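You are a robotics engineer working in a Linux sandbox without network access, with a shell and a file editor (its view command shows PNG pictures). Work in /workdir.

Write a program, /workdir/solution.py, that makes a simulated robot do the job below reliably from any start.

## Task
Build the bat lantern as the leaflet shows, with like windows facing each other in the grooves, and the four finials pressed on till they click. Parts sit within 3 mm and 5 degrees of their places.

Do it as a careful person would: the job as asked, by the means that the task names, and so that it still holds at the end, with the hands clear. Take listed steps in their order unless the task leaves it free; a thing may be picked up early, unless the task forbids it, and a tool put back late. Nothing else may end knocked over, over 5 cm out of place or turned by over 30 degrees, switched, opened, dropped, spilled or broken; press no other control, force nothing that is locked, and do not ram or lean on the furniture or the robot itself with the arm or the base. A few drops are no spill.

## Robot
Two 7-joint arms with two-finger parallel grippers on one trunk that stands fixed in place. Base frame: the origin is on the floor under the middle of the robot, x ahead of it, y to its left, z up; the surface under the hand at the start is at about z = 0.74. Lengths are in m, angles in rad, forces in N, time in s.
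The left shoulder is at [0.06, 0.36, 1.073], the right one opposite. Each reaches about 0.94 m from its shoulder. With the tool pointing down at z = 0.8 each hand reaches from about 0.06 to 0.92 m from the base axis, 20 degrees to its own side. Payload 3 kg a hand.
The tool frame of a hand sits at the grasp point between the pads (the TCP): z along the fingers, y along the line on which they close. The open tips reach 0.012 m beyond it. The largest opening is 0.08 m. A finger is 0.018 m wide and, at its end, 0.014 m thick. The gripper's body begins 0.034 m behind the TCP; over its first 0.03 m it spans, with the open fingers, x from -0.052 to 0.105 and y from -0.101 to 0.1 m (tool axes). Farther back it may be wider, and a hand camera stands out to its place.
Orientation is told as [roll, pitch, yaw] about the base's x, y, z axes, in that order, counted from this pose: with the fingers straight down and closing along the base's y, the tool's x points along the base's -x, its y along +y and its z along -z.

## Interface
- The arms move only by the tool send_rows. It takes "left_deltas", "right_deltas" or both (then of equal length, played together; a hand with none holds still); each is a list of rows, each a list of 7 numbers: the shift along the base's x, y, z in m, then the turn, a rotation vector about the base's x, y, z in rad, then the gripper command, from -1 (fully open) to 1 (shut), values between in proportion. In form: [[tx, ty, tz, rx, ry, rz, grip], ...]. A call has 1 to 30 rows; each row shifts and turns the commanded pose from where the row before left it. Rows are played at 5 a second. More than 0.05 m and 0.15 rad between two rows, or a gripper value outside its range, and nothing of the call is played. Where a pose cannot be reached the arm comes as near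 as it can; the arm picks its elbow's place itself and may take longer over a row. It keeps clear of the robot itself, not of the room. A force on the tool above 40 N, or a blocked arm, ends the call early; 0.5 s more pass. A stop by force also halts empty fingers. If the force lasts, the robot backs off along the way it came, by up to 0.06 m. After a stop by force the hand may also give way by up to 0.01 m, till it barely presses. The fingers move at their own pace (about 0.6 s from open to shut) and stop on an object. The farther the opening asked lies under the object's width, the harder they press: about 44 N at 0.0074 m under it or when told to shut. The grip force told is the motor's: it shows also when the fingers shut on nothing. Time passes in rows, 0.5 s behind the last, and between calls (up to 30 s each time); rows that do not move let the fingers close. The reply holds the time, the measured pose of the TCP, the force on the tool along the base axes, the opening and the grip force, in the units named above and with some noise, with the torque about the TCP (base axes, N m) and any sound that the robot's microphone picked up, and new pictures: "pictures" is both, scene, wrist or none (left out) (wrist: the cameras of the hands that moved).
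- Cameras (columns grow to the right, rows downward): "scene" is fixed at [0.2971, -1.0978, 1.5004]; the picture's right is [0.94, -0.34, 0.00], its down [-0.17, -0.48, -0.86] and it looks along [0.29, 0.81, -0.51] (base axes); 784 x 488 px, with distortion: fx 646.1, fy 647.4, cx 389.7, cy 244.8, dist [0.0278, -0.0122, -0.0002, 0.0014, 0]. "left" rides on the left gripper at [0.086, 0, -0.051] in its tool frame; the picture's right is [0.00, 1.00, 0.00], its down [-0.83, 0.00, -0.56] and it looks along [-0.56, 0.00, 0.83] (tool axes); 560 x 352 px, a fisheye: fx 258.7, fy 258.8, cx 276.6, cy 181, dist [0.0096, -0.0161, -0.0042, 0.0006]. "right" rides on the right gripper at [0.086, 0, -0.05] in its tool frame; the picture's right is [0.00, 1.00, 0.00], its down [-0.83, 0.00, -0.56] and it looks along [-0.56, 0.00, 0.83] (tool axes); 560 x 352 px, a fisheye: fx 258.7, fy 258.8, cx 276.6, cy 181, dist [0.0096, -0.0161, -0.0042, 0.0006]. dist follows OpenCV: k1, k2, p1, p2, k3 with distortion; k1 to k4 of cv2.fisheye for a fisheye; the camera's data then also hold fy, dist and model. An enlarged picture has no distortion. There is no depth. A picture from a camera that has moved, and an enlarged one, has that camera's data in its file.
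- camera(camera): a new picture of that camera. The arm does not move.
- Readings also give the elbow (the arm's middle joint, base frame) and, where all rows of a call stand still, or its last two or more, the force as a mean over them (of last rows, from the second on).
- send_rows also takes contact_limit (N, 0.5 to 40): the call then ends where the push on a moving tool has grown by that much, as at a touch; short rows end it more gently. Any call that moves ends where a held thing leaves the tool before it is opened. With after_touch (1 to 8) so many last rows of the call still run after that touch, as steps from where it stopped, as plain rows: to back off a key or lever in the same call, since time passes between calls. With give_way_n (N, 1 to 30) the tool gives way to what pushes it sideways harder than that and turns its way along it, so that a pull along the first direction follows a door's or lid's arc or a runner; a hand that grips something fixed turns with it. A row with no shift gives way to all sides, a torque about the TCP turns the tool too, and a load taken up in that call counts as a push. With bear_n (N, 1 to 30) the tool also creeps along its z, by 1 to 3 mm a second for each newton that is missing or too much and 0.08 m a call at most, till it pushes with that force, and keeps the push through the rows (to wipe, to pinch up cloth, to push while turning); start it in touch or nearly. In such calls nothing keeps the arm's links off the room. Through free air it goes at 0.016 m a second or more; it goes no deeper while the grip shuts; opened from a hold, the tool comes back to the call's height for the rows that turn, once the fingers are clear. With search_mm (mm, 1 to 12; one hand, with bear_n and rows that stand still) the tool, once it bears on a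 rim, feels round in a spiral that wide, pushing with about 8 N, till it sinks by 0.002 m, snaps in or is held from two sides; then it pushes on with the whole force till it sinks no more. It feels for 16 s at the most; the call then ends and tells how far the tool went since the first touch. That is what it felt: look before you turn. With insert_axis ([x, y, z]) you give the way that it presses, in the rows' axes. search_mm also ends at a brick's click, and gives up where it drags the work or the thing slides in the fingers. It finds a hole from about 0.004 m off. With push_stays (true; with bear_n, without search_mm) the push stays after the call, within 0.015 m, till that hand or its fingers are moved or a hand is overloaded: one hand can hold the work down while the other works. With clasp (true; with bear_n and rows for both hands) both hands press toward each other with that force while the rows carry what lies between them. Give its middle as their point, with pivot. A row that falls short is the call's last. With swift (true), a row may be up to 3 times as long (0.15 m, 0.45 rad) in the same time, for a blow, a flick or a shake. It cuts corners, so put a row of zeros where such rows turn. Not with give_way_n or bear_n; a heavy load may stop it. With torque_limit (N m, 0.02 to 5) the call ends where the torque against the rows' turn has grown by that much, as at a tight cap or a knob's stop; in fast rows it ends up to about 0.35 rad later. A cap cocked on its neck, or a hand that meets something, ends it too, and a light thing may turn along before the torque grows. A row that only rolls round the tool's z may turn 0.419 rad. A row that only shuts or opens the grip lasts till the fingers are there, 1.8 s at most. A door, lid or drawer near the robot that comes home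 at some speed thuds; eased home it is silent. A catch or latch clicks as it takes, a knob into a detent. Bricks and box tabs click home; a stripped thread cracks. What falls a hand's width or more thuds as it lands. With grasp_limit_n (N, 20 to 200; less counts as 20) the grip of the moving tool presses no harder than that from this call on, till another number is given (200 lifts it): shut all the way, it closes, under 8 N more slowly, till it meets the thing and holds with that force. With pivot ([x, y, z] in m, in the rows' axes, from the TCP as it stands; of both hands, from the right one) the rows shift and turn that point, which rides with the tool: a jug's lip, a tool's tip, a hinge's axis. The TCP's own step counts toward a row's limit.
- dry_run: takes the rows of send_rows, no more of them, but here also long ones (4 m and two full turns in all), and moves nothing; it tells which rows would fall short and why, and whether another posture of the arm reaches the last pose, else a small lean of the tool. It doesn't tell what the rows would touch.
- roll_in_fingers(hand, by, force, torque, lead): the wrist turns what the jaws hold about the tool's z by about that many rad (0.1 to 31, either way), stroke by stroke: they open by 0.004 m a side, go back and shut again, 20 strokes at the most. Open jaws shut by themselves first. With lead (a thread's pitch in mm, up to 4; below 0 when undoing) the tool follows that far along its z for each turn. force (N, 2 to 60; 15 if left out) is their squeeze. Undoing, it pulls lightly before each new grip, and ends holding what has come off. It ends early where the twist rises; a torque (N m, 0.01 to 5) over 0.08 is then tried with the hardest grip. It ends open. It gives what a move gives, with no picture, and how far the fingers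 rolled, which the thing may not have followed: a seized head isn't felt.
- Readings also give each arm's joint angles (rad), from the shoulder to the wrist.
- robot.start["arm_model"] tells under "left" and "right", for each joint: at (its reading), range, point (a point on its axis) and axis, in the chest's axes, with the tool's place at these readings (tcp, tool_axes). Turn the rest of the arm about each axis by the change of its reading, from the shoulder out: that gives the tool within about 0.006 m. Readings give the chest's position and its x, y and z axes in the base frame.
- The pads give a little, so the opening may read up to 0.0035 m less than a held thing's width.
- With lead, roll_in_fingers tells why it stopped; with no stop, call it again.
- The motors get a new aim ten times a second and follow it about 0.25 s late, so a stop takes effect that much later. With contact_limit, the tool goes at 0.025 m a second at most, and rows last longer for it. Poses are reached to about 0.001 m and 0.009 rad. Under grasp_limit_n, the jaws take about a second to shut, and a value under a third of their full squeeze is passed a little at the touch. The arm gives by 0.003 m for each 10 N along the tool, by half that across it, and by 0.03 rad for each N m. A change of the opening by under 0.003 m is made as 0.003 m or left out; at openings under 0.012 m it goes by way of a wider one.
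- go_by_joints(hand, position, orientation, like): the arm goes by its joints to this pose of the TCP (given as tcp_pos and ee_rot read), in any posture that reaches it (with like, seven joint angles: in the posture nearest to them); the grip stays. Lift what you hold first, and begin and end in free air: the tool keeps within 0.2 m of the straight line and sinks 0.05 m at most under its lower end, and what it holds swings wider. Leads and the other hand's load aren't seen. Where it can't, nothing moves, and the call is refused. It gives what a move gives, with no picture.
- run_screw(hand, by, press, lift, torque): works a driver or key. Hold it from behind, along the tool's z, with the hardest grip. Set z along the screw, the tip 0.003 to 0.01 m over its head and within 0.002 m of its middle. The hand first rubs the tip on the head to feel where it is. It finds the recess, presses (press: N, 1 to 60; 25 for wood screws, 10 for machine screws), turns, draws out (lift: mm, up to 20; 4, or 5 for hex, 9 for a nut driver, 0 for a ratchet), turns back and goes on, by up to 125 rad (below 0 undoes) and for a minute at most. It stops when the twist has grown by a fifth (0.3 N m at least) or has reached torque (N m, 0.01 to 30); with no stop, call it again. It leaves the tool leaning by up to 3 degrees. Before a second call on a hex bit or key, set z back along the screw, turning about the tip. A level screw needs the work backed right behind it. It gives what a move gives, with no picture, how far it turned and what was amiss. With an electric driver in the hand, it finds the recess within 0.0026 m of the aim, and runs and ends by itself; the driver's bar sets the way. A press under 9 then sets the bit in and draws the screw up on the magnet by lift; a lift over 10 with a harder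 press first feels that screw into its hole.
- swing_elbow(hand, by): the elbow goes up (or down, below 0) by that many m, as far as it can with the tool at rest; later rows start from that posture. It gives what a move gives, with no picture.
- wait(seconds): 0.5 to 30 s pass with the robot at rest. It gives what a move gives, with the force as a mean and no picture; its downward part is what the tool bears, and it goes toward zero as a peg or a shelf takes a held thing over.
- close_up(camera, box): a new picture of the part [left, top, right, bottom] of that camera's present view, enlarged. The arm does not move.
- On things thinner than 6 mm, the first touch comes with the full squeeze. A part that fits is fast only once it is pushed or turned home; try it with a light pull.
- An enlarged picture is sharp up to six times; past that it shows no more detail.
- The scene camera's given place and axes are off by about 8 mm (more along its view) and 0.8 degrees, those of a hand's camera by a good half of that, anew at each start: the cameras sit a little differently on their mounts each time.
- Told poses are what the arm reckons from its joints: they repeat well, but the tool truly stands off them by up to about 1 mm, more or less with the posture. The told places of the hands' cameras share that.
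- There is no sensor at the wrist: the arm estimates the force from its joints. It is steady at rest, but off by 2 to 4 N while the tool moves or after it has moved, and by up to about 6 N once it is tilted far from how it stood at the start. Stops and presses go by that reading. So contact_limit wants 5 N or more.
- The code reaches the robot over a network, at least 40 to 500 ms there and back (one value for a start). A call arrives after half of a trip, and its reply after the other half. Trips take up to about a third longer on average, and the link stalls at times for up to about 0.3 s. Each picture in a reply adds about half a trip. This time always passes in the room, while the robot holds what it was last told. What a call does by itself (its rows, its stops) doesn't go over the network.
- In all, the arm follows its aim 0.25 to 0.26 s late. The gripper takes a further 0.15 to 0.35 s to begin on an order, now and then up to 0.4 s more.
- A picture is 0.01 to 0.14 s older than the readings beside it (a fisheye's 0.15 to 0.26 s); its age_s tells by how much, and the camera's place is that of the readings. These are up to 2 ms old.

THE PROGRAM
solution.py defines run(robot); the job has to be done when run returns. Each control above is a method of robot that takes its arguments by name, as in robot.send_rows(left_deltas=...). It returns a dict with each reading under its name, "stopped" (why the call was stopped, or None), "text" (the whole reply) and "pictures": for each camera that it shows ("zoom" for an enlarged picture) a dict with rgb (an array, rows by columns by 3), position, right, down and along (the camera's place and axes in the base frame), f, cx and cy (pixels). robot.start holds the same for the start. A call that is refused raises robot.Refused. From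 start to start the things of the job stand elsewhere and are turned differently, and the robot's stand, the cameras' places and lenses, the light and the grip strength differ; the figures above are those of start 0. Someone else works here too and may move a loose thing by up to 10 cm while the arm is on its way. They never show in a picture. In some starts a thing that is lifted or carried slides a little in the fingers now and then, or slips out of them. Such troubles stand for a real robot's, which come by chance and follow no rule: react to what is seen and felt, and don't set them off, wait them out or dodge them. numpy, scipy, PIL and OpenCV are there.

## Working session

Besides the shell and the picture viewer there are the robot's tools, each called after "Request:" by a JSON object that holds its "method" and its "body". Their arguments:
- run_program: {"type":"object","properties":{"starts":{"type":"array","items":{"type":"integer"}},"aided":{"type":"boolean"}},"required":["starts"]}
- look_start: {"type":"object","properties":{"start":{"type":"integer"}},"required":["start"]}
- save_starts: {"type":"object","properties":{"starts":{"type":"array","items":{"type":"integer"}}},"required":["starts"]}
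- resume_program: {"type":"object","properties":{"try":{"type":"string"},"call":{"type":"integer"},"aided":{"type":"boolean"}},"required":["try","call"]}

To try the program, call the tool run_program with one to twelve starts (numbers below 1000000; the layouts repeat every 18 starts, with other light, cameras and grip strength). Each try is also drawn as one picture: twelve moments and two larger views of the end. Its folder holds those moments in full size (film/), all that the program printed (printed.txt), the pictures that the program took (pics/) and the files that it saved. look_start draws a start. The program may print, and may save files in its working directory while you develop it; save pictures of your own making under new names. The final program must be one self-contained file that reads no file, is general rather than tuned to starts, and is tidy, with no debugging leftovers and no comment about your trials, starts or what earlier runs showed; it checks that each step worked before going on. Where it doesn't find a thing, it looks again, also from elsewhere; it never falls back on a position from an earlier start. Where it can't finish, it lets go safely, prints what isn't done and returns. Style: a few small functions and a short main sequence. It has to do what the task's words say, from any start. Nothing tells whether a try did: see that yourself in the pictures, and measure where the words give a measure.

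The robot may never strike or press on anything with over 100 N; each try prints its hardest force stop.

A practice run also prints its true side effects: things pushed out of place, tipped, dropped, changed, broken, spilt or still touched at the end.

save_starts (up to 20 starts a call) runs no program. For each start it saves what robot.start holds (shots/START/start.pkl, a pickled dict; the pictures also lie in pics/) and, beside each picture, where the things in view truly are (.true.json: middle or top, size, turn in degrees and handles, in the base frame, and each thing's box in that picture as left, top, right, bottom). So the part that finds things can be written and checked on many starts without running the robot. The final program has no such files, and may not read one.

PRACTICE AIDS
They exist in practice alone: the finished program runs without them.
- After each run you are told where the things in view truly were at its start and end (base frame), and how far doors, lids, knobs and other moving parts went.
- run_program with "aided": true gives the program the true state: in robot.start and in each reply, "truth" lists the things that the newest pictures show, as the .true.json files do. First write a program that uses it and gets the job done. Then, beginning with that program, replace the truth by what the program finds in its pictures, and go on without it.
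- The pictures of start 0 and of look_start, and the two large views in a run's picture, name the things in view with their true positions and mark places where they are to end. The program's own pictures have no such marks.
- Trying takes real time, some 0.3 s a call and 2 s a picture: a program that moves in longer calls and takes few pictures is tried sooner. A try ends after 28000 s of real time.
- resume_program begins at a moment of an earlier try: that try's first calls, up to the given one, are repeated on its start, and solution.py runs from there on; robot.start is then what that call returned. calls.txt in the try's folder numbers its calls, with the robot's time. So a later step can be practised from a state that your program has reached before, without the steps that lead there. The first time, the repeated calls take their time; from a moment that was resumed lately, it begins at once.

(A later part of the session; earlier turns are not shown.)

```bash
cd /workdir && wc -l src/*.py && cat src/f_job.py
```

```text
  178 src/a_geo.py
  141 src/b_shapes.py
  238 src/c_see.py
  217 src/d_arm.py
  206 src/e_plan.py
  536 src/f_job.py
 1516 total


# ---------------------------------------------------------------- the table

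LOOKOUTS = [((-0.03, 0.17), 0.38, 0, 22), ((0.05, 0.12), 0.33, -70, 25), ((0.1, 0.08), 0.3, 0, 10),
            ((-0.18, 0.15), 0.36, 0, 5), ((0, 0.38), 0.34, 0, 25), ((0.08, 0.25), 0.3, 50, 25)]
SURE = 0.55  # the share of its edges that must show for a thing to count as seen
TURN, MOST_TRIES = 7, 40  # steps with one part before another of its kind is taken up, and before giving up
MOST_PRESSES = 4  # on a finial that shows in its seat but does not click


class Bench:
    """What is known of the things on the table, and the looking that keeps it true."""

    def __init__(self, robot):
        self.robot, self.arms = robot, [Arm(robot, side) for side in ("left", "right")]
        self.parts = lantern_parts()
        self.base, self.board, self.working = self.parts[0], None, list(self.arms)

    def things(self, *left_out):
        fixed = [] if self.board is None else [(BOARD, self.board), (BACKDROP, self.board)]
        known = [part for part in self.parts if part.place is not None and part not in left_out]
        return fixed + [(part.shape, part.place) for part in known]

    def lantern(self):
        return [part for part in self.parts if part.seated]

    def over_base(self, point):
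        return self.base.seated and abs(moved(inv(self.base.place), point)[:2]).max() < BASE.half[0]

    def floor(self, point):
        """The height of the base, the mat or the table under a point."""
        if self.board is None:
            return TABLE_MIDDLE[2]
        x, y, _ = moved(inv(self.board), point) / MM
        return self.board[2, 3] + (16 if self.over_base(point) else 0 if x > -140 and abs(y) < 360 else -6) * MM

    def seat_of(self, part):
        """Where a part belongs, going by where the parts that bear it really stand."""
        planned = np.array([point for _, point in part.supports]) * MM
        found = np.array([moved(bearer.place @ inv(bearer.seat), np.multiply(point, MM))
                          for bearer, point in part.supports])
        yaw = np.angle(np.vdot(*[(points - points.mean(0)) @ (1, 1j, 0) for points in (planned, found)]))
        return pose(found.mean(0), Z * yaw) @ pose(-planned.mean(0)) @ part.seat

    def in_seat(self, part):
        """A part that has missed its seat stands at least 6 mm too high, or further aside than that."""
        if part.place is None or not all(bearer.seated for bearer, _ in part.supports):
            return False
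        off = offsets(part.shape, part.place, self.seat_of(part))
        return off[:, 2].max() < 3.5 * MM and norm(off, axis=1).max() < 7 * MM

    def use(self, arm):
        """Takes any other arm aside, to where its camera watches the work."""
        for other in self.working:
            if other is not arm:
                other.travel(other.viewpoint(TABLE_MIDDLE + 0.12 * Z, 0.56, -50, 66), self.things())
        self.working = [arm] if arm else []

    def lookouts(self, near=None):
        """Takes the hands to one lookout after another, first to some that face a given point."""
        middle = TABLE_MIDDLE if self.board is None else self.board[:3, 3]
        arms = sorted(self.arms, key=lambda arm: arm not in self.working)
        sights = [] if near is None else [(arm, near, (0.3, heading, 22)) for arm in arms for heading in (0, -80)]
        sights += [(arm, middle + (x, y * arm.sign, 0), angle) for (x, y), *angle in LOOKOUTS for arm in arms]
        for arm, target, angle in sights:
            tool = arm.viewpoint(target, *angle)
            if tool is not None and gap(hand(tool, 0), self.things()) > 0.02:
                self.use(arm)
                arm.set_opening(0)
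                arm.travel(tool, self.things())
                view = arm.look()
                arm.mat = mat_tint(view, middle[2]) if arm.mat is None else arm.mat
                yield arm, view

    def fit_lantern(self, view, guess, near, far, held=()):
        """The base's pose by a picture of all that is seated, or None if that does not show."""
        whole = joined([(part.shape, inv(self.base.place) @ part.place) for part in self.lantern()])
        place, share = fit_near_or_far(whole, guess, [view], near, far, self.things(*self.lantern()) + list(held))
        return place if share > SURE else None

    def follow_lantern(self, view, spread, held=()):
        """Sets the lantern's place by a picture, if it shows there within some mm of where it was."""
        level = at(*self.base.place[:2, 3] / MM, self.board[2, 3] / MM, yaw_of(self.base.place))
        near, far = ((wide, wide, 0.3, 0.1, 0.1, wide / 2) for wide in (spread, 4 * spread))
        place = self.fit_lantern(view, level, near, far, held)
        motion = np.eye(4) if place is None else place @ inv(self.base.place)
        for part in self.lantern():
            part.place = motion @ part.place
        return place is not None

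    def side_views(self, arm, points):
        """A close-up by the arm that watches, set right by where the lantern shows in it; none if it does not."""
        other = next(other for other in self.arms if other is not arm)
        view = other.look(np.concatenate([points] + [part.corners() for part in self.lantern()]))
        view.screens += hand(arm.tool, arm.opening)
        near, far = (1.5, 1.5, 1.5, 0.05, 0.05, 0.2), (3, 3, 3, 0.05, 0.05, 0.3)
        place = self.fit_lantern(view, self.base.place, near, far, arm.load(arm.tool))
        if place is None:
            return []
        view.camera = self.base.place @ inv(place) @ view.camera
        return [view]

    def lantern_views(self, arm, points):
        """Close-ups of the lantern and the points by both arms. Follows the lantern, if it has moved."""
        view = arm.look(np.concatenate([points] + [part.corners() for part in self.lantern()]))
        shows = self.follow_lantern(view, 2, arm.load(arm.tool))
        sides = self.side_views(arm, points)
        if not shows and not sides:
            any(self.follow_lantern(wide, 13) for _, wide in self.lookouts())
            raise Trouble("the lantern has moved")
        return [view] + sides

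    def refit(self, part, views, near, far, held=()):
        """Sets a part's pose by pictures, if it shows in them."""
        place, share = fit_part(part.shape, part.place, views, near, far, self.things(part) + list(held))
        if share > SURE:
            free = not part.seated and not self.over_base(place[:3, 3])
            part.place = grounded(part.shape, place, views[0], self.floor(place[:3, 3])) if free else place
        return share > SURE

    def recognise(self, arm, kind, guesses):
        """The pose of a part of this kind that a close look shows near one of the guesses, or None."""
        shape, things = kind.shape, self.things()
        around = np.concatenate([moved(guess, shape.corners) for guess in guesses])
        views = [arm.look(around)] + (self.side_views(arm, around) if self.base.seated else [])
        place, share = best_guess(shape, guesses, views, things)
        inside = moved(place, 0.75 * shape.cloud + 0.25 * shape.middle)
        shown = coloured(views[0], kind, inside[None], arm.mat)[0] & views[0].sees(inside, things)
        taken = any(other.distance(moved(inv(there) @ place, [shape.middle]))[0] < 0 for other, there in things)
        sure = share > SURE + 0.1 and shown.mean() > 0.25 and not taken
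        return grounded(shape, place, views[0], self.floor(moved(place, shape.middle))) if sure else None

    def sunk(self, part):
        """Where a part would stop if it sank straight down from where it was last seen."""
        place, floor = part.last_seen, self.floor(part.middle())
        while lowest([(part.shape, place)]) > floor + MM and gap([(part.shape, place)], self.things()) > -MM:
            place = raised(place, -MM)
        return place

    def guesses(self, arm, view, part):
        """Batches of poses that are worth a close look for a missing part."""
        lost = part.last_seen is not None
        if lost and view.sees(moved(place := self.sunk(part), part.shape.corners), []).all():
            yield [place]
        low = [other for other in self.parts if other.shape in (BASE, FRAME) and part.shape is not FRAME]
        for spot in colour_spots(view, part.kind, self.things(*low), TABLE_MIDDLE[2] + 0.008, arm.mat)[:7]:
            for tumbled in (False, True)[:1 + lost]:
                yield list(rests_at(view, part.kind, spot, self.floor(spot), tumbled))

    def search(self, parts, near=None):
        """Finds parts by their colour and shape, from as many lookouts as it takes."""
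        for arm, view in self.lookouts(near):
            for kind in KINDS.values():
                missing = [part for part in parts if part.kind is kind and part.place is None]
                for guesses in self.guesses(arm, view, missing[0]) if missing else []:
                    next(part for part in missing if part.place is None).place = self.recognise(arm, kind, guesses)
                    if missing[-1].place is not None:
                        break
            if all(part.place is not None for part in parts):
                return
        raise Setback("not found: " + ", ".join(part.kind.name for part in parts if part.place is None))

    def find_again(self, part):
        """Searches for a lost part, then measures from two sides how it lies."""
        self.search([part], None if part.last_seen is None else moved(self.sunk(part), part.shape.middle))
        views = [arm.look(part.corners()) for arm, _ in islice(self.lookouts(part.middle()), 2)]
        if part.shape is FINIAL:
            views.sort(key=lambda view: -view.sees(part.corners(), self.things(part)).sum())
            rests = rests_at(views[0], part.kind, part.middle(), part.corners()[:, 2].min())
            part.place, _ = best_guess(FINIAL, [part.place, *rests], views, self.things(part))
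        near, far = (2, 2, 2, 3, 3, 3), (5, 5, 8, 8, 8, 5)
        if not self.refit(part, views, near, far) and not all(self.refit(part, [view], near, near) for view in views):
            part.place = None
            raise Trouble(f"what was found is not the {part.kind.name}")

    def find_board(self, guess):
        """The pose of the mat with its holders."""
        views = [view for _, view in islice(self.lookouts(), 2)]
        others = [thing for thing in self.things() if thing[0] is not BOARD]
        spreads = [(wide, wide, 0.3, 0.05, 0.05, wide / 5) for wide in (5, 20, 50, 50, 50)]
        return best_fit(fit(BOARD, guess, views, spread, others) for spread in spreads)[0]

    def follow_board(self):
        """Looks whether the mat has slid, and with it all that is on it."""
        board = self.find_board(self.board)
        if apart(BOARD, board, self.board) > 4 * MM:
            for part in self.parts:
                if part.place is not None and self.floor(part.middle()) >= self.board[2, 3]:
                    part.place = board @ inv(self.board) @ part.place
            self.board = board

    def survey(self):
        """Finds the base, sets up the cameras on it, then finds the holders and the loose parts."""
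        self.base.place = None
        self.use(None)
        self.search([self.base])
        base = at(*self.base.place[:2, 3] / MM, TABLE_MIDDLE[2] / MM, (yaw_of(self.base.place) + 45) % 90 - 45)
        for arm in self.arms:
            self.use(arm)
            base = arm.calibrate(base, self.things())
        self.base.place = base
        self.board, self.base.seated = self.find_board(base), True
        for part in self.parts:
            if part.holder is not None:
                part.place = self.board @ part.holder
        for shapes in ((CANDLE, ROOF), (FINIAL,)):
            with suppress(Trouble):
                self.search([part for part in self.parts if part.shape in shapes])


# ---------------------------------------------------------------- choosing

SELF_RIGHTING = {CANDLE: (-15, 0, 15), FINIAL: (-15, 0, 15), ROOF: range(-60, 61, 15), POST: (0,), FRAME: (0,)}


def free_spots(bench, near, things):
    """Three roomy spots, away from the lantern, that both arms reach."""
    spots = moved(bench.board, np.array(list(product((-190, *range(-100, 131, 30)), range(-320, 321, 40), [0]))) * MM)
    spots[:, 2] = [bench.floor(spot) for spot in spots]
    room = np.min([shape.distance(moved(inv(place), spots + 0.01 * Z)) for shape, place in things], axis=0)
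    merit = np.minimum(room, 0.07) + np.minimum(norm(spots - bench.base.place[:3, 3], axis=1), 0.18)
    merit -= np.max([norm(spots - arm.pivots[0], axis=1) for arm in bench.arms], axis=0) / 8
    merit -= norm(spots - near, axis=1) / 30
    for _ in range(3):
        spot = spots[merit.argmax()]
        merit -= norm(spots - spot, axis=1) < 0.1
        yield spot


def spare_places(bench, part, things):
    """Goals on free spots: standing, lying (best with the top away from the robot), or a window about to lie down."""
    lying = [spin(Z, heading) @ rest @ spin(Z, roll)
             for rest, heading, roll in product(part.kind.rests[1:], range(0, 360, 90), (0, 180))]
    attitudes = [(attitude, 20 if attitude[0, 2] > 0.5 else 23) for attitude in lying]
    attitudes += [(spin(Z, yaw) @ spin(Y, lean), abs(lean) / 15 + (12 if tilt(part.place) < 30 else 5))
                  for yaw in range(0, 360, 30) for lean in SELF_RIGHTING.get(part.shape, ())]
    attitudes += [(spin(Z, yaw) @ spin(X, 14) @ spin(Y, roll), 30)
                  for yaw in range(0, 360, 90) for roll in range(0, 360, 45) if part.shape in WINDOWS]
    goals = []
    for spot in free_spots(bench, part.middle(), things):
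        visits = sum(norm(tool[:3, 3] - spot) < 0.06 for tool in part.grasps)
        goals += [(resting(part.shape, attitude, spot), cost + 3 * visits, False) for attitude, cost in attitudes]
    return goals


def plan_for(bench, part, seat, things):
    """The easiest way to take a part to its seat, if that is wanted, or to a free spot."""
    yaws = range(0, 360, max(30, 360 // part.kind.turns)) if seat else ()
    seats = [(bench.seat_of(part) @ spin(Z, yaw), 0, True) for yaw in yaws]
    return best_plan(bench.arms, part, seats + spare_places(bench, part, things), things, bench.floor)


def shut_in_later(bench, part):
    """Whether a finial lies where it is easier to get at now than once the lantern stands."""
    if part.shape is not FINIAL or part.place is None or part.tries >= TURN:
        return False
    walls = [other for other in bench.parts if other.shape not in (FINIAL, ROOF)]
    built = [(wall.shape, bench.base.place @ wall.seat) for wall in walls]
    later = plan_for(bench, part, False, bench.things(part, *walls) + built)
    if later and later.cost < 25:
        return False
    if now := plan_for(bench, part, False, bench.things(part)):
        return later is None or now.cost < later.cost - 2
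    return later is None and gap([(FINIAL, part.place)], built) < 0.015


def in_the_way(bench, part):
    """A loose neighbour that keeps the hands off a part, and the plan to set it aside; else None."""
    loose = [other for other in bench.parts if other is not part and not other.seated and other.place is not None]
    loose.sort(key=lambda other: norm(other.middle() - part.middle()))
    for count, other in enumerate(loose[:6], 1):
        if plan_for(bench, part, False, bench.things(part, *loose[:count])):
            plan = plan_for(bench, other, False, bench.things(other))
            return plan and (other, plan)
    return None


def next_part(bench):
    """The part to work on and whether its turn to be seated has come; (None, False) when all are seated."""
    waiting = [part for part in bench.parts if not part.seated]
    alike = [part for part in waiting if part.kind is waiting[0].kind]
    due = min(alike, key=lambda part: part.tries // TURN, default=None)
    lost = (part for part in waiting if part.place is None and part.last_seen is not None and part.tries < 10)
    early = (part for part in waiting if due.shape not in (BASE, FINIAL, ROOF) and shut_in_later(bench, part))
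    part = next(chain(lost, early), due)
    return part, part is due


# ---------------------------------------------------------------- handling

def pick(bench, part, plan):
    """Hovers over a part, looks whether it is still there, and lifts it."""
    arm, grip, expected = plan.arm, plan.grip, part.place
    bench.use(arm)
    arm.set_opening(grip.width + SLACK)
    arm.travel(raised(grasp(part.place @ plan.turn, part.shape, grip), 0.055), bench.things())
    if bench.over_base(part.middle()):
        views = bench.lantern_views(arm, part.corners())
    else:
        views = [arm.look(part.corners())]
        views += bench.side_views(arm, part.corners()) if part.shape in WINDOWS else []
    if not bench.refit(part, views, (3, 3, 0.8, 2, 2, 4), (5, 5, 0.8, 3, 3, 8)):
        part.lose()
        raise Trouble(f"the {part.kind.name} is not where it was seen")
    tool = grasp(part.place @ plan.turn, part.shape, grip, MM)
    part.grasps.append(arm.tool if tool is None else tool)
    if tool is None or apart(part.shape, part.place, expected) > 6 * MM:
        raise Trouble(f"the {part.kind.name} has moved")
    if arm.settle(raised(tool, 8 * MM), np.zeros(3), 0.8 * MM):
        arm.feel(raised(tool, -4 * MM * by_edges(grip)))
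    hold = inv(tool) @ part.place @ plan.turn
    hold[:3, 3] += moved(inv(arm.tool), tool[:3, 3]) * (1, 0, 1)
    part.lose()
    if arm.tool[2, 3] > tool[2, 3] + (8 if by_edges(grip) else 3) * MM:
        raise Trouble(f"the fingers met something beside the {part.kind.name}")
    arm.set_opening(0)
    arm.play([])
    if not grip.width / 2 < arm.opening < grip.width + 1.5 * MM:
        raise Trouble(f"the {part.kind.name} is not between the fingers")
    arm.part, arm.width, arm.hold, arm.snapped = part, arm.opening, hold, False
    arm.play([raised(arm.tool, 0.02)], 5 * MM)


def check_hold(bench, arm, views):
    """Sees how the part sits in the fingers now."""
    far = (5, 0.7, 5, 3, 8, 10) if arm.part.shape is ROOF else (5, 0.7, 5, 1, 8, 1)
    place, _ = fit_near_or_far(arm.part.shape, arm.tool @ arm.hold, views, (1.2, 0.4, 1.2, 0.7, 1.5, 0.7), far,
                               bench.things(), arm.tool)
    arm.hold = inv(arm.tool) @ place


def aim(bench, arm, turn):
    """Hovers over the seat, looks at the part and at what will bear it. Gives the part's goal."""
    part = arm.part
    bearers = list(dict.fromkeys(bearer for bearer, _ in part.supports if bearer is not bench.base))
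    arm.travel(raised(bench.seat_of(part), part.kind.depth + 0.025) @ turn @ inv(arm.hold), bench.things())
    views = bench.lantern_views(arm, moved(arm.tool @ arm.hold, part.shape.corners))
    check_hold(bench, arm, views)
    for bearer in bearers:
        shows = bench.refit(bearer, views, (0.7, 0.7, 0.4, 0.7, 0.7, 1.5), (1.5, 1.5, 1, 2, 2, 2), arm.load(arm.tool))
        if not shows and part.shape in WINDOWS:
            bearer.lose()
            raise Trouble("a post has left its socket")
    return bench.seat_of(part) @ turn


def lower(arm, goal, force):
    """Lowers the held part till it bears with a force. Tells how high over its goal it stops."""
    way = (arm.tool @ arm.hold)[2, 3] - goal[2, 3] + (4 + 0.35 * force) * MM
    arm.play([raised(arm.tool, -way)], MM, contact_limit=force)
    return (arm.tool @ arm.hold)[2, 3] - goal[2, 3]


def push_in(arm, goal):
    """Lowers the held part straight into its seat, feeling for the way in if it lands on the rim."""
    shape, depth = arm.part.shape, arm.part.kind.depth
    if not arm.settle(raised(goal @ inv(arm.hold), depth + 2.5 * MM), arm.hold[:3, 3], 0.4 * MM):
        return False
    left = lower(arm, goal, 7)
    if left > depth - 2.5 * MM and shape is not FRAME:
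        arm.bear(10, search_mm=3)
        left = lower(arm, goal, 7)
    if left > depth - 2.5 * MM:
        return False
    if shape is FINIAL:
        arm.bear(24)
        if not arm.snapped:
            arm.bear(30)
        return True
    return left < 2 * MM or lower(arm, goal, 12) < 2.5 * MM


def slide_in(arm, goal, early, attempt):
    """Tips the held window toward the arm, puts one corner into its groove, then the other, and slides it down."""
    aside, toward = (0, 0.5, -0.5)[attempt % 3], np.sign(moved(inv(goal), arm.pivots[0])[0])
    rim = raised(goal, arm.part.kind.depth)
    tools = [rim @ at(toward * x, aside, z) @ spin(Y, toward * roll) @ inv(arm.hold) for x, z, roll in
             ((-1.5, 4.4, 4), (-1.5, -0.8, 4), (1.2, -0.8, 4), (1.2, -6, 4), (0, -12, 0))]
    if not arm.settle(tools[0], arm.hold[:3, 3], 0.5 * MM) or arm.play(tools[1:], MM, contact_limit=7)["stopped"]:
        return False
    tool = raised(goal @ inv(arm.hold), early)
    arm.play([raised(tool, 5 * MM)], 4 * MM, contact_limit=10)
    if arm.tool[2, 3] < tool[2, 3] + 8 * MM:
        arm.play([raised(tool, 0 if early else -3 * MM)], MM, contact_limit=8)
    return arm.tool[2, 3] < tool[2, 3] + 5 * MM


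def let_go(bench, arm, expected, near, far):
    """Opens the fingers, rises and looks where the part has come to rest."""
    part, arm.part = arm.part, None
    part.place, part.snapped = expected, arm.snapped
    arm.set_opening(arm.width + SLACK)
    arm.play([raised(arm.tool, 0.02), raised(arm.tool, 0.05)], 0.01)
    views = bench.lantern_views(arm, part.corners()) if bench.over_base(part.middle()) else [arm.look(part.corners())]
    if not bench.refit(part, views, near, far) and not part.snapped:
        part.lose()
        raise Trouble(f"the {part.kind.name} did not stay where it was put")


def check_click(part):
    """A finial that has not clicked may as well have tipped over, so it has to be looked for anew."""
    if part.shape is FINIAL and not part.snapped:
        part.lose()
        raise Trouble("the finial has not clicked")


def insert(bench, arm, plan):
    """Sets the held part into its seat, aiming anew each time that it does not go in."""
    part = arm.part
    turn, early = inv(bench.seat_of(part)) @ plan.goal, early_release(plan.grip)
    for attempt in range(6):
        goal = aim(bench, arm, turn)
        if slide_in(arm, goal, early, attempt) if part.shape in WINDOWS else push_in(arm, goal):
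            let_go(bench, arm, goal @ inv(turn), (1, 1, 1, 1, 1, 2), (2, 2, 4 + early / MM / 3, 3, 3, 3))
            return check_click(part)
        arm.play([raised(arm.tool, goal[2, 3] + part.kind.depth + 0.025 - (arm.tool @ arm.hold)[2, 3])], 5 * MM)
    raise Trouble(f"the {part.kind.name} does not go in")


def put_aside(bench, arm, goal):
    """Sets the held part down on a free spot."""
    shape = arm.part.shape
    arm.travel(raised(goal, 0.03) @ inv(arm.hold), bench.things())
    held = moved(arm.tool @ arm.hold, shape.corners)
    check_hold(bench, arm, [arm.look(held)] + bench.side_views(arm, held))
    tool, floor = goal @ inv(arm.hold), lowest([(shape, goal)])
    tool = raised(tool, floor - lowest(hand(tool, arm.width + SLACK) + arm.load(tool)))
    arm.play([raised(tool, 6 * MM)], 0.01)
    arm.feel(raised(tool, -5 * MM))
    rest = pose(goal[:3, 3], np.cross(goal[:3, 2], Z) * (tilt(goal) < 30)) @ pose(-goal[:3, 3]) @ goal
    let_go(bench, arm, raised(rest, floor - lowest([(shape, rest)])), (3, 3, 0.5, 1, 1, 5), (6, 6, 0.5, 1, 1, 10))


def poke(bench, arm, tool, further):
    """Lowers the shut fingers to a pose and further, or till they touch something."""
    bench.use(arm)
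    arm.set_opening(0)
    arm.travel(raised(tool, 0.04), bench.things())
    arm.settle(raised(tool, 8 * MM), np.zeros(3), 0.8 * MM)
    arm.feel(raised(tool, -further))


def press(bench, finial):
    """Presses a finial that sits on its pin down with a fingertip, another way each time, listening for its click."""
    others, floor = bench.things(finial), bench.board[2, 3]
    ways = pokes(bench.arms, [(moved(finial.place, 19 * MM * Z), 0)], range(-30, 31, 15), edge=0)
    ways = (way for way in ways if crowding(*way, 0, others, floor, 0.04) < 4)
    finial.presses += 1
    for arm, tool in islice(ways, finial.presses - 1, finial.presses):
        arm.snapped = False
        poke(bench, arm, tool, 0)
        arm.bear(30)
        arm.play([raised(arm.tool, 0.05)], 0.01)
        finial.snapped = arm.snapped
    finial.seated = finial.presses >= MOST_PRESSES
    if not finial.seated:
        check_click(finial)


def sweep(bench, part):
    """Sweeps a part that cannot be grasped where it lies into the open, with a fingertip."""
    floor = bench.floor(part.middle())
    way = best_sweep(bench.arms, part, bench.base.place, bench.things(part), floor)
    if way is None:
        part.lose()
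        raise Trouble(f"there is no way to get at the {part.kind.name}")
    arm, tool, shift = way
    on_top = gap(fingers(tool, 0), [(part.shape, part.place)]) < 0
    part.grasps.append(tool)
    poke(bench, arm, tool, 4 * MM * (on_top or lowest(fingers(tool, 0)) < floor))
    part.place = pose(shift) @ part.place
    part.lose()
    tool = raised(tool, arm.tool[2, 3] - tool[2, 3] - 1.6 * MM * on_top)
    for _ in range(4):
        if not arm.play([pose(shift) @ tool], 2 * MM, contact_limit=5.5)["stopped"]:
            break
    arm.play([pose(-5 * MM * unit(shift)) @ arm.tool, raised(arm.tool, 0.05)], 0.01)
    bench.follow_board()


def carry(bench, part, plan):
    pick(bench, part, plan)
    insert(bench, plan.arm, plan) if plan.seats else put_aside(bench, plan.arm, plan.goal)


def advance(bench, part, due):
    """Takes the next step with a part: finds it, presses it home, moves it, lets its like go first, or frees it."""
    if part is bench.base:
        return bench.survey()
    if part.place is None:
        bench.find_again(part)
    elif part.shape is FINIAL and bench.in_seat(part):
        press(bench, part)
    elif plan := plan_for(bench, part, due, bench.things(part)):
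        carry(bench, part, plan)
    elif due and part.tries < TURN and not any(map(bench.over_base, part.corners())):
        part.tries = TURN
    elif obstacle := in_the_way(bench, part):
        carry(bench, *obstacle)
    else:
        sweep(bench, part)
    if part.snapped if part.shape is FINIAL else bench.in_seat(part):
        part.place, part.seated = bench.seat_of(part), True


def recover(bench):
    """Sets down whatever is held, and lifts the hands clear."""
    for arm in [arm for arm in bench.arms if arm.part or arm in bench.working]:
        with suppress(Trouble, bench.robot.Refused):
            if arm.part:
                held = arm.tool @ arm.hold
                bench.use(arm)
                spot = next(free_spots(bench, held[:3, 3], bench.things()))
                put_aside(bench, arm, resting(arm.part.shape, held, spot))
        if arm.part:
            arm.part.last_seen, arm.part = arm.tool @ arm.hold, None
        arm.set_opening(arm.opening + SLACK)
        arm.play([raised(arm.tool, max(0, 0.96 - arm.tool[2, 3]))], 0.01)


def run(robot):
    bench = Bench(robot)
    part, due = next_part(bench)
    while part and part.tries < MOST_TRIES:
        part.tries += 1
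        try:
            advance(bench, part, due)
        except (Trouble, robot.Refused) as trouble:
            print(trouble)
            part.tries += TURN * isinstance(trouble, Setback)
            recover(bench)
        part, due = next_part(bench)
    bench.use(None)
    missing = [part.kind.name for part in bench.parts if not (part.snapped if part.shape is FINIAL else part.seated)]
    print("Not done: " + ", ".join(missing) if missing else "The lantern is built.")
```

```bash
cd /workdir && cat src/d_arm.py && cat dev/mk.sh dev/ed.py
```

```text
# ---------------------------------------------------------------- the arms

FINGER = Shape([block(9, 7, -6, 12, 0, 7), np.r_[rectangle(9, 7, -6, 0, 9), rectangle(11, 10, -34, 0, 17)]], spacing=3)
CAMERA_PROFILE = ((85, -45), (106, -64), (84, -80), (30, -90), (30, -70))
PALM = Shape([np.r_[rectangle(24, 100, -34), block(32, 100, -100, -50)], block(13, 18, -77, -43, -39),
              np.array([(x, y, z) for x, z in CAMERA_PROFILE for y in (-22, 22)]), lathed((-260, 48), (-100, 48))],
             spacing=4)
PAD_EDGES = (([(7.2, 42, 11.2), (7.2, 50.7, 11.2), (8.6, 49.9, -5.2)], X),
             ([(7.6, 48.6, -5.5), (-8.6, 48.6, -5.5), (-8.6, 42, -5.5)], -Z))
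OPEN_PADS = Shape([], [(np.array(line) * (1, side, 1), normal) for line, normal in PAD_EDGES for side in (1, -1)], 0.3)
WIDEST = 0.08
WATCHPOST = np.array([0.395, 0.316])  # over which point the left hand waits while the right one works


class Trouble(Exception):
    """A step did not go as it should."""


class Setback(Trouble):
    """A trouble that may be met only a few times before the job is given up."""


def fingers(tool, opening):
    return [(FINGER, tool @ spin(Z, side) @ pose(Y * opening / 2)) for side in (0, 180)]


def hand(tool, opening):
    return fingers(tool, opening) + [(PALM, tool)]


class Arm:
    """One arm with its gripper and camera. While it holds a part, part.place is tool @ hold."""

    def __init__(self, robot, side):
        self.robot, self.side, self.sign = robot, side, 1 if side == "left" else -1
        self.grip, self.part, self.hold, self.width = -1.0, None, None, 0
        self.mount, self.mat, self.snapped = np.eye(4), None, False
        self.read(robot.start)
        model = robot.start["arm_model"][side]
        self.axes, self.pivots = unit(np.array(model["axis"])), np.add(model["point"], robot.start["chest position"])
        self.first_joints, self.first_tool = self.joints, self.tool
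        self.limits = np.array(model["range"]) + (0.12, -0.12)
        self.limits[[3, 5], 0] = 0.65, 0.25
        self.lens = robot.start["pictures"][side]
        self.eye = inv(self.tool) @ View(self.lens).told

    def read(self, reply):
        turn = Rotation.from_euler("xyz", reply[f"{self.side}_ee_rot"]).as_rotvec()
        self.tool = pose(reply[f"{self.side}_tcp_pos"], turn) @ DOWN
        self.joints, self.opening = np.array(reply[f"{self.side}_joint angles"]), reply[f"{self.side}_opening"]

    def forward(self, joints):
        """The tool's pose at these joint angles, and each joint's axis and pivot."""
        motion, axes, pivots = np.eye(4), [], []
        for axis, pivot, angle in zip(self.axes, self.pivots, joints - self.first_joints):
            axes.append(motion[:3, :3] @ axis)
            pivots.append(moved(motion, pivot))
            turn = pose(turn=axis * angle)
            turn[:3, 3] = pivot - turn[:3, :3] @ pivot
            motion = motion @ turn
        return motion @ self.first_tool, np.array(axes), np.array(pivots)

    def posture(self, goal):
        """Joint angles that reach a pose well inside their ranges, elbow up and clear of the other hand; else None."""
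        joints = np.array([0, 0.2, 0, 1.9, 0, 0.9, 0])
        joints[6] = step_between(self.forward(joints)[0], goal)[3:] @ self.axes[6]
        for _ in range(25):
            tool, axes, pivots = self.forward(joints)
            error = step_between(tool, goal)
            if norm(error) < 1e-3:
                joints[6] = (joints[6] - self.limits[6, 0]) % (2 * np.pi) + self.limits[6, 0]
                within = ((joints > self.limits[:, 0]) & (joints < self.limits[:, 1])).all()
                return joints if within and norm(pivots[4, :2] - WATCHPOST * (1, -self.sign)) > 0.18 else None
            slopes = np.c_[np.cross(axes, tool[:3, 3] - pivots), axes].T * (1, 1, 0, 1, 1, 1, 1)
            change = slopes.T @ np.linalg.solve(slopes @ slopes.T + 1e-4 * np.eye(6), error)
            joints += change / max(1, 2.5 * norm(change))
        return None

    def load(self, tool):
        return [(self.part.shape, tool @ self.hold)] if self.part else []

    def solids(self, tool):
        return hand(tool, self.opening) + self.load(tool)

    def play(self, waypoints, stride=0.04, rests=1, **options):
        """Moves straight through the poses. Gives the last reply."""
        rows = []
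        for start, goal in zip([self.tool, *waypoints], waypoints):
            step = step_between(start, goal)
            count = int(max(norm(step[:3]) / stride, norm(step[3:]) / 0.14) + 0.99) or 1
            rows += [[*(step / count).tolist(), self.grip]] * count
        rows += [[0.0] * 6 + [self.grip]] * rests
        for first in range(0, len(rows), 30):
            reply = self.robot.send_rows(**{f"{self.side}_deltas": rows[first:first + 30]}, **options)
            self.read(reply)
            self.snapped |= "snap" in reply["text"].partition("heard")[2]
            if self.part and self.opening < self.width / 2:
                part, self.part = self.part, None
                part.last_seen = self.tool @ self.hold
                raise Trouble(f"the {part.kind.name} slipped out of the fingers")
            if reply["stopped"]:
                break
        return reply

    def set_opening(self, opening):
        self.grip = float(1 - 2 * min(opening, WIDEST) / WIDEST)
        self.play([])

    def feel(self, goal):
        """Creeps down to a pose, and eases off if it touches something on the way."""
        if self.play([goal], MM, contact_limit=7)["stopped"]:
            self.play([raised(self.tool, 0.6 * MM)])

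    def bear(self, force, **options):
        """Pushes straight down with a force."""
        self.play([], rests=8, bear_n=force, insert_axis=[0, 0, -1], **options)

    def settle(self, goal, tip, tolerance):
        """Comes down to a pose again and again, till a point of the tool is sideways where it should be."""
        for _ in range(4):
            if self.play([raised(goal, 3 * MM), goal], 4 * MM, contact_limit=10)["stopped"]:
                return False
            if norm((moved(self.tool, tip) - moved(goal, tip))[:2]) < tolerance:
                break
        return True

    def unwind(self):
        """Takes an arm whose shoulder or wrist has turned over back to its usual posture, high above the table."""
        rest = pose((0.5, 0.25 * self.sign, 1.12))
        above = raised(self.tool, max(0, 1 - self.tool[2, 3]))
        self.play([above, pose(rest[:3, 3] - above[:3, 3]) @ above])
        with suppress(self.robot.Refused):
            self.read(self.robot.go_by_joints(hand=self.side, position=rest[:3, 3].tolist(), orientation=[0, 0, 0],
                                              like=self.posture(rest @ DOWN).tolist()))

    def travel(self, goal, things):
        """Goes up, across at the least height that clears the things, and down to the goal."""
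        joints = self.posture(goal)
        if joints is None:
            raise Trouble(f"the {self.side} arm cannot reach that far")
        if abs(self.joints[[2, 4]]).max() > 1.7:
            self.unwind()
        count = int(max(norm(goal[:3, 3] - self.tool[:3, 3]) / 0.04, abs(joints - self.joints).max() / 0.12)) + 1
        path = np.array([self.forward(between)[0] for between in np.linspace(self.joints, joints, count + 1)])
        path[0], path[-1] = self.tool, goal
        path[:, :3, 3] = np.linspace(self.tool[:3, 3], goal[:3, 3], count + 1)
        for height in np.arange(path[:, 2, 3].min(), 1.1, 0.02):
            path[:, 2, 3] = path[:, 2, 3].clip(height)
            if count == 1 or all(gap(self.solids(tool), things) > 0.015 for tool in path):
                break
        stopped = self.play([*path[int(path[0, 2, 3] == self.tool[2, 3]):], goal])["stopped"]
        if stopped or norm(step_between(self.tool, goal) * np.repeat([10, 1], 3)) > 0.06:
            raise Setback(f"the {self.side} arm did not arrive: {stopped or 'it fell short'}")

    def viewpoint(self, target, distance, heading, slant):
        """The tool pose from which the camera sees a target: slanted from above, more so if that is out of reach."""
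        tools = [spin(Z, heading * self.sign) @ spin(Y, 34 - slant - more) @ DOWN for more in (0, 12, 24)]
        tools = [pose(target - moved(tool @ self.eye, Z * distance)) @ tool for tool in tools]
        return next((tool for tool in tools if self.posture(tool) is not None), None)

    def look(self, points=None):
        """The camera's whole view, or a close-up of the points."""
        if points is None:
            picture = self.robot.camera(camera=self.side)["pictures"][self.side]
        else:
            size = np.array(self.lens["rgb"].shape[1::-1])
            pixels = lens_pixels(self.lens, moved(inv(self.tool @ self.eye @ self.mount), points)).clip(0, size)
            half = np.clip(np.ptp(pixels, axis=0).max() / 2 + 20, 47, size[1] / 2)
            middle = ((pixels.min(0) + pixels.max(0)) / 2).clip(half, size - half)
            box = np.r_[middle - half, middle + half].round().astype(int).tolist()
            picture = self.robot.close_up(camera=self.side, box=box)["pictures"]["zoom"]
        view = View(picture, self.mount)
        self.tool = view.told @ inv(self.eye)
        view.screens = fingers(self.tool, self.opening)
        return view

    def pad_sights(self):
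        """The corners of the open pads, and where close-ups show them, as (view, points, pixels)."""
        self.set_opening(WIDEST)
        corners = OPEN_PADS.corners
        views = [self.look(moved(self.tool, corners[corners[:, 1] * side > 0])) for side in (-1, 1)]
        for view in views:
            view.screens = []
        rough = [fit(OPEN_PADS, self.tool, views, (5, 5, 5, 0.5, 0.5, 0.5))[0] for _ in range(6)]
        found, share = best_fit(fit(OPEN_PADS, guess, views, (1, 1, 1, 0.5, 0.5, 0.5)) for guess in rough)
        return [(view, moved(self.tool, corners), view.pixels(moved(found, corners))) for view in views if share > 0.7]

    def calibrate(self, base, things):
        """Finds how the camera sits on the hand, from its own pads and the base. Gives the base's pose."""
        pads = self.pad_sights()
        sights, top = [], rectangle(56, 56, 16)[:4] * MM

        def misfit(x):
            mount, corners = pose(x[:3], x[3:6]), moved(base @ pose(x[6:9], Z * x[9]), top)
            errors = [x[:10] / (0.005, 0.005, 0.005, 0.01, 0.01, 0.01, 0.05, 0.05, 0.001, 0.1), x[10:] / 0.0004]
            errors += [(view.pixels(points, view.told @ mount) - pixels) / 3 for view, points, pixels in pads]
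            errors += [(view.pixels(corners + slack, view.told @ mount) - pixels) / 0.3
                       for (view, pixels), slack in zip(sights, x[10:].reshape(-1, 3))]
            return np.concatenate([error.ravel() for error in errors])

        x = least_squares(misfit, np.zeros(19), x_scale=MM).x
        for angle in ((0.33, 0, 40), (0.26, -80, 25), (0.22, 20, 25)):
            self.mount, guess = pose(x[:3], x[3:6]), base @ pose(x[6:9], Z * x[9])
            if (tool := self.viewpoint(moved(guess, top).mean(0), *angle)) is None:
                continue
            self.travel(tool, things)
            view = self.look(moved(guess, top))
            found, share = fit(BASE, guess, [view], (6, 6, 3, 0.7, 0.7, 2))
            if share > 0.5:
                sights.append((view, view.pixels(moved(found, top))))
                x = least_squares(misfit, x, x_scale=MM).x
        if len(sights) < 2:
            raise Trouble("the base is not where it was seen")
        self.mount = pose(x[:3], x[3:6])
        return base @ pose(x[6:9], Z * x[9])
#!/bin/bash
# mk.sh [suffix files]
cd /workdir; cat src/[a-f]_*.py "$@" > solution.py; python3 -c "import ast;ast.parse(open('solution.py').read())"; wc -l solution.py
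def sub(f,a,b):
    f='/workdir/src/'+f if '/' not in f else f
    s=open(f).read(); assert s.count(a)==1,(f,a,s.count(a)); open(f,'w').write(s.replace(a,b))
def between(f,a,b,new):
    f='/workdir/src/'+f if '/' not in f else f
    s=open(f).read(); assert s.count(a)==1,(f,a,s.count(a)); i=s.index(a); j=s.index(b,i+1) if b else len(s); open(f,'w').write(s[:i]+new+s[j:])
```

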